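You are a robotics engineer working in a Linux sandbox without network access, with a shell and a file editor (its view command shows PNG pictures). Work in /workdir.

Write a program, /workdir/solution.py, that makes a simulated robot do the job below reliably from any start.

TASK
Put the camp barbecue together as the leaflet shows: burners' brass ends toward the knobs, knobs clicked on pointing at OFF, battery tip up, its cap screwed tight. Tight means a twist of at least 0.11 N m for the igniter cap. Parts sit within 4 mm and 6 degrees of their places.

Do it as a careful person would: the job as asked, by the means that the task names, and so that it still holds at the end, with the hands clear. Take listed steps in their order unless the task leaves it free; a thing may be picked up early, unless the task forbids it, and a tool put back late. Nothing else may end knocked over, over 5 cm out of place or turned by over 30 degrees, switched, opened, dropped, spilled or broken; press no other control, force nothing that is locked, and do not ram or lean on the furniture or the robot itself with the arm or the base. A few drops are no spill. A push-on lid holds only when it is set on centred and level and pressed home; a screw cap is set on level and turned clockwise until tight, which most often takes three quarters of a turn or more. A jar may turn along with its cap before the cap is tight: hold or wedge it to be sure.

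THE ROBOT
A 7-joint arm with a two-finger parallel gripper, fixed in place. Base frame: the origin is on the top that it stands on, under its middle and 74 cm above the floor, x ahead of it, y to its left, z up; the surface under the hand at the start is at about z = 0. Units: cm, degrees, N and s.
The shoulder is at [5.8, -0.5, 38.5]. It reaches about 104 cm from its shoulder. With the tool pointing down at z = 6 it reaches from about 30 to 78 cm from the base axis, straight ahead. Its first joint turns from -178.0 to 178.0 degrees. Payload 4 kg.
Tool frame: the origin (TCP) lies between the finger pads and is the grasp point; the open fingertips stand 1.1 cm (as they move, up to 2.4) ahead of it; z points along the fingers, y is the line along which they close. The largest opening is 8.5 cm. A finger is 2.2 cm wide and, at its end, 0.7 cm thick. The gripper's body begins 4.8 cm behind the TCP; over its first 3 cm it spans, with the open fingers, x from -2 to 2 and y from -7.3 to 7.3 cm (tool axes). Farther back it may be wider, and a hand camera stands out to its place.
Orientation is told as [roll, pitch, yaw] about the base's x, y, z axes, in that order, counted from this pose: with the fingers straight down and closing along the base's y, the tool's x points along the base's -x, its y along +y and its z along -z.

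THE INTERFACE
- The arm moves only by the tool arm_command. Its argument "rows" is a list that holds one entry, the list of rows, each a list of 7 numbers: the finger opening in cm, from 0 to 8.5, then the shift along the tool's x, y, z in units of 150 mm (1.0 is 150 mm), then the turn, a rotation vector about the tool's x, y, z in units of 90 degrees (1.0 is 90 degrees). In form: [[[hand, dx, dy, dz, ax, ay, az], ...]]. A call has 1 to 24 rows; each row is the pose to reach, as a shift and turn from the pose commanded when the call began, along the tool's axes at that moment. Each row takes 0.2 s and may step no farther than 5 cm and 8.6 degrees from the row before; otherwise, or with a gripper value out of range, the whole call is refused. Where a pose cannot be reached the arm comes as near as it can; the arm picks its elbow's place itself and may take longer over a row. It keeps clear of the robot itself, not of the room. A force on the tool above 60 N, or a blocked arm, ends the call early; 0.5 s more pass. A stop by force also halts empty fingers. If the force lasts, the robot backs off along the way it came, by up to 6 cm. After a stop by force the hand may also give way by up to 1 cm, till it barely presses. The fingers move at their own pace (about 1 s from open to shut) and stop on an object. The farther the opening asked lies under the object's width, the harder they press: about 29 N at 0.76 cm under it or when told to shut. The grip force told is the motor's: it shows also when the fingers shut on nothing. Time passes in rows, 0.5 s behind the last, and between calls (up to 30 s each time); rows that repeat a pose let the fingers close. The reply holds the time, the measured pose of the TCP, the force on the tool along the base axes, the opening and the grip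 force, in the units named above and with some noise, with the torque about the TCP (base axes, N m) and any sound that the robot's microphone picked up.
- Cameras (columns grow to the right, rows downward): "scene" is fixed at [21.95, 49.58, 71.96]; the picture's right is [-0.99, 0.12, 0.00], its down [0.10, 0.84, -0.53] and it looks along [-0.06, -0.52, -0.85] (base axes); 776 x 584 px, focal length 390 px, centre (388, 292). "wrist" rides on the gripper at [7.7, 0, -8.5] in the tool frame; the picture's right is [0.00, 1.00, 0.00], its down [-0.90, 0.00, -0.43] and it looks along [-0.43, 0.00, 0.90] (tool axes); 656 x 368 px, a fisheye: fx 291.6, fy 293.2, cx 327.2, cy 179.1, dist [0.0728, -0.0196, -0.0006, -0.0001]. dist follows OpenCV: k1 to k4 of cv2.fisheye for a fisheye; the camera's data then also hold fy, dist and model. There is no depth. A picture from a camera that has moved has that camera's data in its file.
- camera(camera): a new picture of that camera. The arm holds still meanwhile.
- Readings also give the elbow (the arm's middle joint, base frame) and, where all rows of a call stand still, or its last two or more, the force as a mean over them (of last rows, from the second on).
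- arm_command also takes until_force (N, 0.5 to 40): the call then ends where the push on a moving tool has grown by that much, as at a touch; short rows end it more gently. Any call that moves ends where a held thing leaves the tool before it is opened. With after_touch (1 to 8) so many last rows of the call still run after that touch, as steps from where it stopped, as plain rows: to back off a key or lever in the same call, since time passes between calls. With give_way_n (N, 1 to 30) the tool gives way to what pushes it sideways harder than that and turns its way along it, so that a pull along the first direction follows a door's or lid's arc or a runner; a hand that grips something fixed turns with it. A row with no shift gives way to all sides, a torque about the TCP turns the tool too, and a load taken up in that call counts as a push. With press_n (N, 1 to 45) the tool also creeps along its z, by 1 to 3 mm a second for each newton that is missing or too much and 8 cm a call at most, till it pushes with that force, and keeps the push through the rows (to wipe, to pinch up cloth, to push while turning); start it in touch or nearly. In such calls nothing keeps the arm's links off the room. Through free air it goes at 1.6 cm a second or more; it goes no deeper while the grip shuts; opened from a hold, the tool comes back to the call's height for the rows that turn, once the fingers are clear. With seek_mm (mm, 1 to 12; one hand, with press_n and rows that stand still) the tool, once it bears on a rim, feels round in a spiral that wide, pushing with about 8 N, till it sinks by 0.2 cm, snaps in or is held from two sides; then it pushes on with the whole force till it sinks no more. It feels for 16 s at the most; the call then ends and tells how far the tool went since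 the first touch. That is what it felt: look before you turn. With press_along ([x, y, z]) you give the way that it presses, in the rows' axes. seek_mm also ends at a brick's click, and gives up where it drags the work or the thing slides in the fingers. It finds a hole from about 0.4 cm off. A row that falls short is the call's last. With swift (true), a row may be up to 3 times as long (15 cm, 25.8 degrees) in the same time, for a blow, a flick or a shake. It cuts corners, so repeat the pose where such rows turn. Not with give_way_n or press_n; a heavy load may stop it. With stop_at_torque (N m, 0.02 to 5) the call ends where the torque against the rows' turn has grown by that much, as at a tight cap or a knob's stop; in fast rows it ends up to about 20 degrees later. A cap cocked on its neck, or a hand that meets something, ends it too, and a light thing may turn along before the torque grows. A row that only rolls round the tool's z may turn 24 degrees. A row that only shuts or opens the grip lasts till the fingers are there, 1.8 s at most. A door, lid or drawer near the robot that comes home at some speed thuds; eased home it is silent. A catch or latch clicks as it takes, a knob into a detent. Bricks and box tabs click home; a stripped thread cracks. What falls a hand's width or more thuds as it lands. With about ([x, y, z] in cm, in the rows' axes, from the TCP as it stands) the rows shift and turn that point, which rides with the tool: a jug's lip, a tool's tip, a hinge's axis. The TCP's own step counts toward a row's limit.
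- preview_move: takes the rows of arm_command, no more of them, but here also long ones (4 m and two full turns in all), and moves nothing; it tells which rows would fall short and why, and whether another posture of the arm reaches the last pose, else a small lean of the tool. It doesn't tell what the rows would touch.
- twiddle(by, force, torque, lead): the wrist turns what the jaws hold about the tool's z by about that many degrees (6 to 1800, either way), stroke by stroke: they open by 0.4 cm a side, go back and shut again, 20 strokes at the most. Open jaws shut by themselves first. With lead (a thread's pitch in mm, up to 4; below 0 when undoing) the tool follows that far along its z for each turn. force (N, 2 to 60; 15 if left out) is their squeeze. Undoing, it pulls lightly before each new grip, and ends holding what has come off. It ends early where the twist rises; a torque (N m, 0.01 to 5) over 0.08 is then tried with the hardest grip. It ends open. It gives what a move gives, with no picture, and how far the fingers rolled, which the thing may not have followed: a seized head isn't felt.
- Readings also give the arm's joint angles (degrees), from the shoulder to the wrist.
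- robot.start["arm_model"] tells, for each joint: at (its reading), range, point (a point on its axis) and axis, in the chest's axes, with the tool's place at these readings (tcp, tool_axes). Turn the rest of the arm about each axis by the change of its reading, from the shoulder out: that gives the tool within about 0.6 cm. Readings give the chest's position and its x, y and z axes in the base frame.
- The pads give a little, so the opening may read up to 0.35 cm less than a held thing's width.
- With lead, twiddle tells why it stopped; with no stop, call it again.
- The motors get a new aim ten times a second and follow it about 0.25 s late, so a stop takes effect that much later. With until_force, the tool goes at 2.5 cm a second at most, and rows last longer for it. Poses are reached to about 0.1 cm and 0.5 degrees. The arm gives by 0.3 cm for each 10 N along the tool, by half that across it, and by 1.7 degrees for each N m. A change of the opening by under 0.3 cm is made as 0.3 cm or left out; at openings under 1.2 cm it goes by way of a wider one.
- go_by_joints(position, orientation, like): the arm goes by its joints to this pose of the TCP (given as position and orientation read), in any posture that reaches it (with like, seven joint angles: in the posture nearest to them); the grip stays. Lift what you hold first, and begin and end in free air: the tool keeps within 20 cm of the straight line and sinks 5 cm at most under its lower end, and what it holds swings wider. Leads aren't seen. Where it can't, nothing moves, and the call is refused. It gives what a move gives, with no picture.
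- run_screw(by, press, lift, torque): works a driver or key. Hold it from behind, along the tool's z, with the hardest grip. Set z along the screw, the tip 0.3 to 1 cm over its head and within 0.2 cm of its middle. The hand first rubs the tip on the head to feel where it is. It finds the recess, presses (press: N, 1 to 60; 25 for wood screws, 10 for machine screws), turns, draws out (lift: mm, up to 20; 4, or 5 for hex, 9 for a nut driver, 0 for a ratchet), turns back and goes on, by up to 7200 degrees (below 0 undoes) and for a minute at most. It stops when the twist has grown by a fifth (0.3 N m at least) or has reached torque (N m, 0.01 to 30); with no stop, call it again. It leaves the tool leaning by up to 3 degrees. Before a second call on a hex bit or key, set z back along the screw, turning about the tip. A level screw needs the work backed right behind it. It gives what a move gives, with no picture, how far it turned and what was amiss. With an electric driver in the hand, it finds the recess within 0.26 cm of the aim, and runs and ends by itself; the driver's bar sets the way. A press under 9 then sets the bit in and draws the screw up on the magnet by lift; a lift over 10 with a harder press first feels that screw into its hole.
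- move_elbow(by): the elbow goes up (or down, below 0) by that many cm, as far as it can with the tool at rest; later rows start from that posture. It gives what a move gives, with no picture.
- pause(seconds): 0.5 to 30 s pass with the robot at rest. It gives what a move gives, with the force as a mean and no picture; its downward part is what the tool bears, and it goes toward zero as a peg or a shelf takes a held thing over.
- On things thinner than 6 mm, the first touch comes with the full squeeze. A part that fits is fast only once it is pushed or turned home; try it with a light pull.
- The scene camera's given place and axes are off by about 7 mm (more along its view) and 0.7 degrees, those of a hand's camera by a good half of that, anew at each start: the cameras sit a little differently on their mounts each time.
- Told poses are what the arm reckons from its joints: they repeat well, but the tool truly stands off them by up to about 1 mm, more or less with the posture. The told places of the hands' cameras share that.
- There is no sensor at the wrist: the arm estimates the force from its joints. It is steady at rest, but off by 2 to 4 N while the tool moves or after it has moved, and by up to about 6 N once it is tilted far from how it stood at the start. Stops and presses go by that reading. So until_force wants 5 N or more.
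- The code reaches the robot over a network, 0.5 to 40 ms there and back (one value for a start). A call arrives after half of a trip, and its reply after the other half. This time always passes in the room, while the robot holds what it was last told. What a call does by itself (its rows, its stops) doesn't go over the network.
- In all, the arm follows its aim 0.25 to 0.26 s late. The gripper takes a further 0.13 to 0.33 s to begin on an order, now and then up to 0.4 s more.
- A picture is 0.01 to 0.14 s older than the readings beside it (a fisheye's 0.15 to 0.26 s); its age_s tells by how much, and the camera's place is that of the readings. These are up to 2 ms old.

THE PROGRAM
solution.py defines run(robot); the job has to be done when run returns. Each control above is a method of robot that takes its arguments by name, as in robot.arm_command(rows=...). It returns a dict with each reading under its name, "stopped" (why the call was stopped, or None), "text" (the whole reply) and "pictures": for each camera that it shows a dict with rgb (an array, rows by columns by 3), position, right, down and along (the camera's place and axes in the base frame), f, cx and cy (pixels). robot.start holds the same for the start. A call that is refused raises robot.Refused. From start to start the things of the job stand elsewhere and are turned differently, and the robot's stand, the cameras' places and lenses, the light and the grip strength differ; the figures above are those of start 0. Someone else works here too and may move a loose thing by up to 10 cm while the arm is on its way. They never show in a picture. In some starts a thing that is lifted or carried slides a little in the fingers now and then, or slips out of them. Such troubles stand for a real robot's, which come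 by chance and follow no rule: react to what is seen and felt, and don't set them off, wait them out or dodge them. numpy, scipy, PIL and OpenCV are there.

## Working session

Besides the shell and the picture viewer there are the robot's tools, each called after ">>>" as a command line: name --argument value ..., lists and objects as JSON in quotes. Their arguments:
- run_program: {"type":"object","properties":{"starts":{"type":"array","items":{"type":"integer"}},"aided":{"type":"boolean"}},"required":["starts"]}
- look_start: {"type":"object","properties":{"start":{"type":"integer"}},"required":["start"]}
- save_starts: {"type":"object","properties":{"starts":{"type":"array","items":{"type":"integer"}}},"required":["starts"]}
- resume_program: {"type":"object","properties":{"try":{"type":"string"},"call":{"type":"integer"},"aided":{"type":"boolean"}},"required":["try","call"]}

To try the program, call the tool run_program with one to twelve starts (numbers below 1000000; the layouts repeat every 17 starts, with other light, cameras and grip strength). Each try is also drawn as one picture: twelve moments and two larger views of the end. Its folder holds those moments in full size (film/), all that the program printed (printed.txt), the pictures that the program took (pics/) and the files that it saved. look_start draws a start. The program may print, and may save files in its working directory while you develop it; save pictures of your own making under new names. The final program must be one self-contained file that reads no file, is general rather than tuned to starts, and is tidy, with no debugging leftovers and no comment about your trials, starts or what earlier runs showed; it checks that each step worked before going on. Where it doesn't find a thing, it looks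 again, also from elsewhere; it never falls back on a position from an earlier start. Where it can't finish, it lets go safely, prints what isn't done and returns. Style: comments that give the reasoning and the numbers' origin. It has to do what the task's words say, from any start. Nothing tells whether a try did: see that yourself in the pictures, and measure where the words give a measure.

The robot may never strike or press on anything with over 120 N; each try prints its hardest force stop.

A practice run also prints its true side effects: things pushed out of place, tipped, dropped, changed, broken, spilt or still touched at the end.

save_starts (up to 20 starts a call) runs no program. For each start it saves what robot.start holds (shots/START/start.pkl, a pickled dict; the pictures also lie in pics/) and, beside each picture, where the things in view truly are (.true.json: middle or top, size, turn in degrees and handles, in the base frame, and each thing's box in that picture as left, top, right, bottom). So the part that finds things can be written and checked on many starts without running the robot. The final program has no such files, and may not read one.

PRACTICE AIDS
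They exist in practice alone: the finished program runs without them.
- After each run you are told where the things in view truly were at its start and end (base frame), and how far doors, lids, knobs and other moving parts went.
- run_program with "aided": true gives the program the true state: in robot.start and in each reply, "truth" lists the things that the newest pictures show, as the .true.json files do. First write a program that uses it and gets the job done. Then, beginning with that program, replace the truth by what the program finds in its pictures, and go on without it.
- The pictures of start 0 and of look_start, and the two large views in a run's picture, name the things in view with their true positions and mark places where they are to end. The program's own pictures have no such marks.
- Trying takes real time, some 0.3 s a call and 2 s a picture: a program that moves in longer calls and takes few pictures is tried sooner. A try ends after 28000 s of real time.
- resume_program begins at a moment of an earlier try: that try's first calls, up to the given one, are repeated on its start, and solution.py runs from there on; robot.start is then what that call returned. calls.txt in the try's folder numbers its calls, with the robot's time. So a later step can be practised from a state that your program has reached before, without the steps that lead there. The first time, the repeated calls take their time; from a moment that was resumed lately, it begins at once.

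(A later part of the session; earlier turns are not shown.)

View /workdir/tmp/leaf.png

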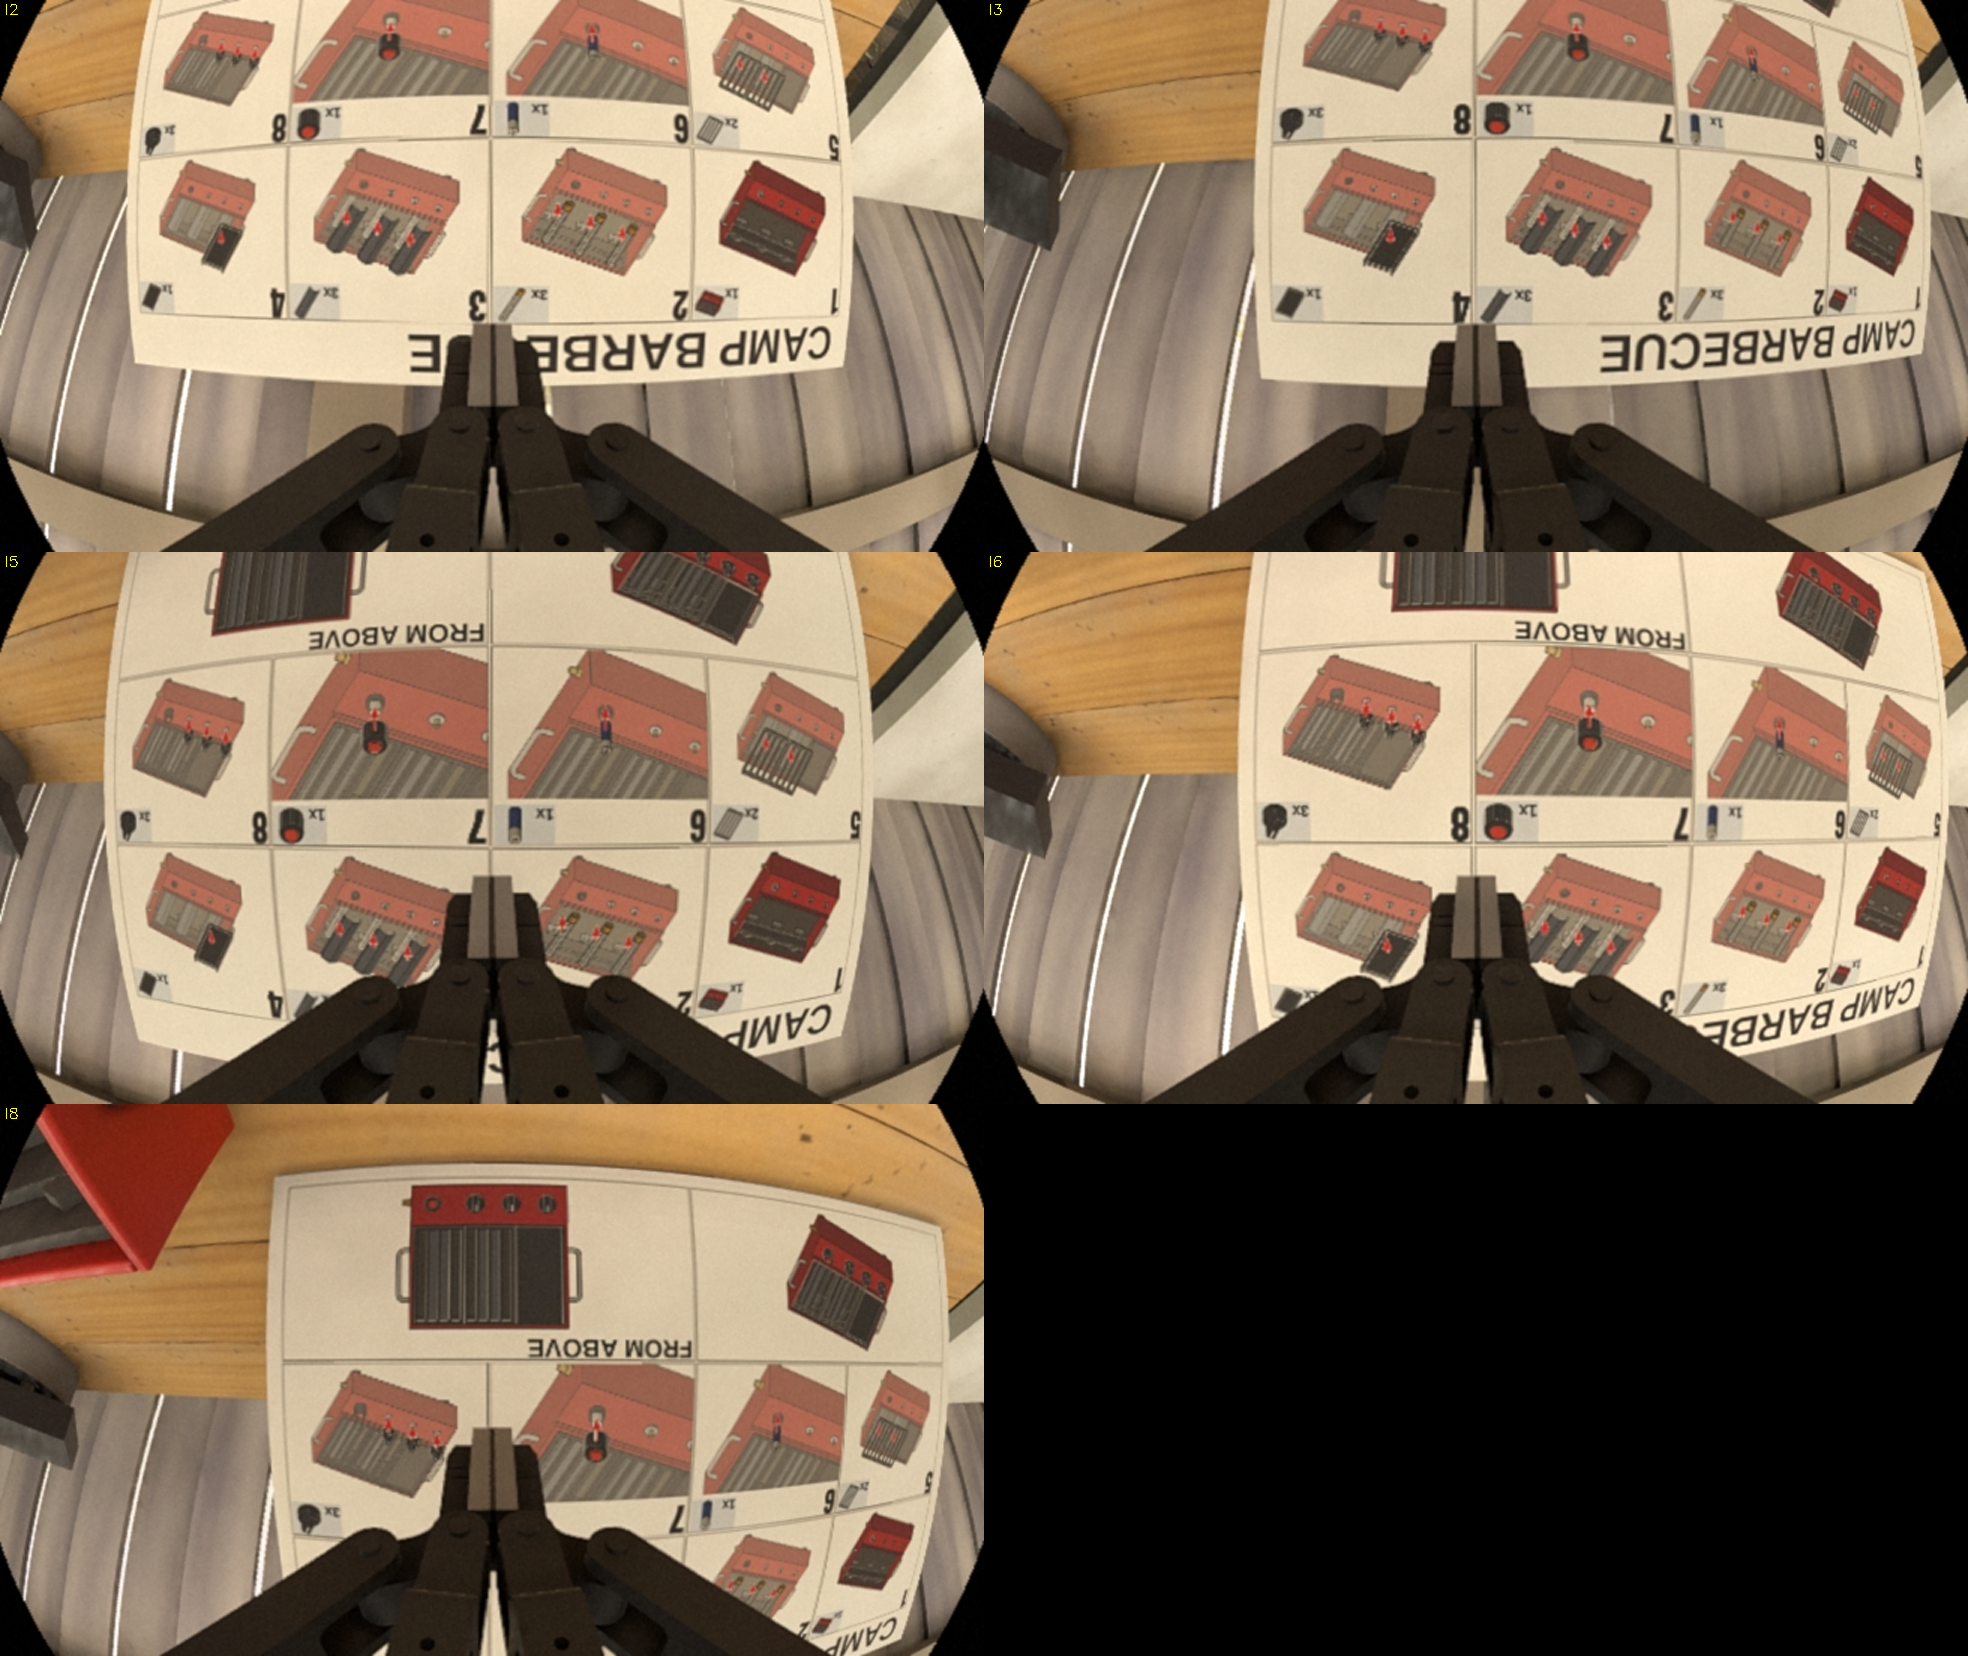

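View /workdir/runs/043_start213/film.png

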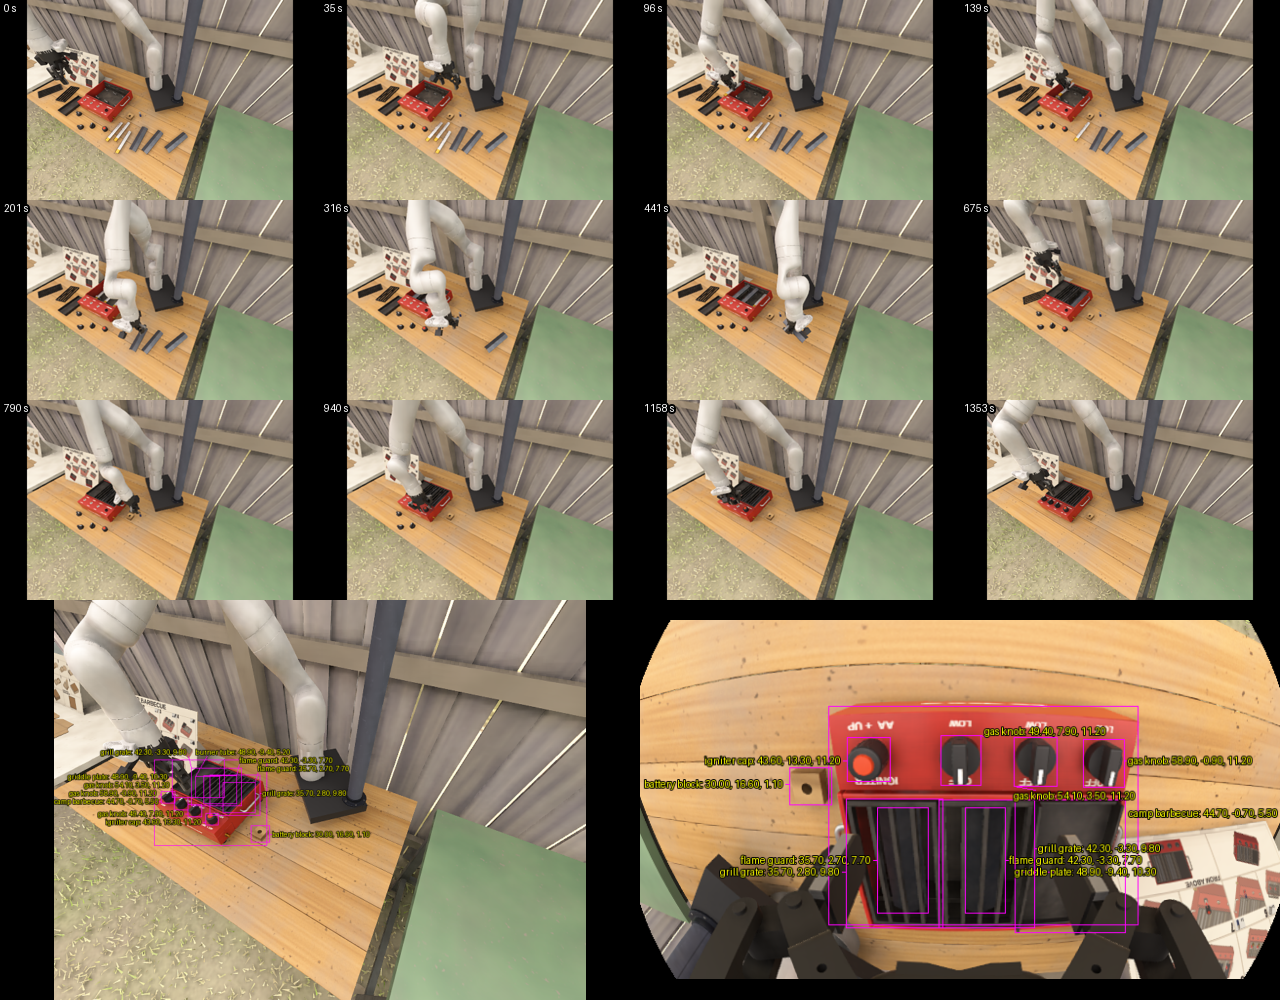

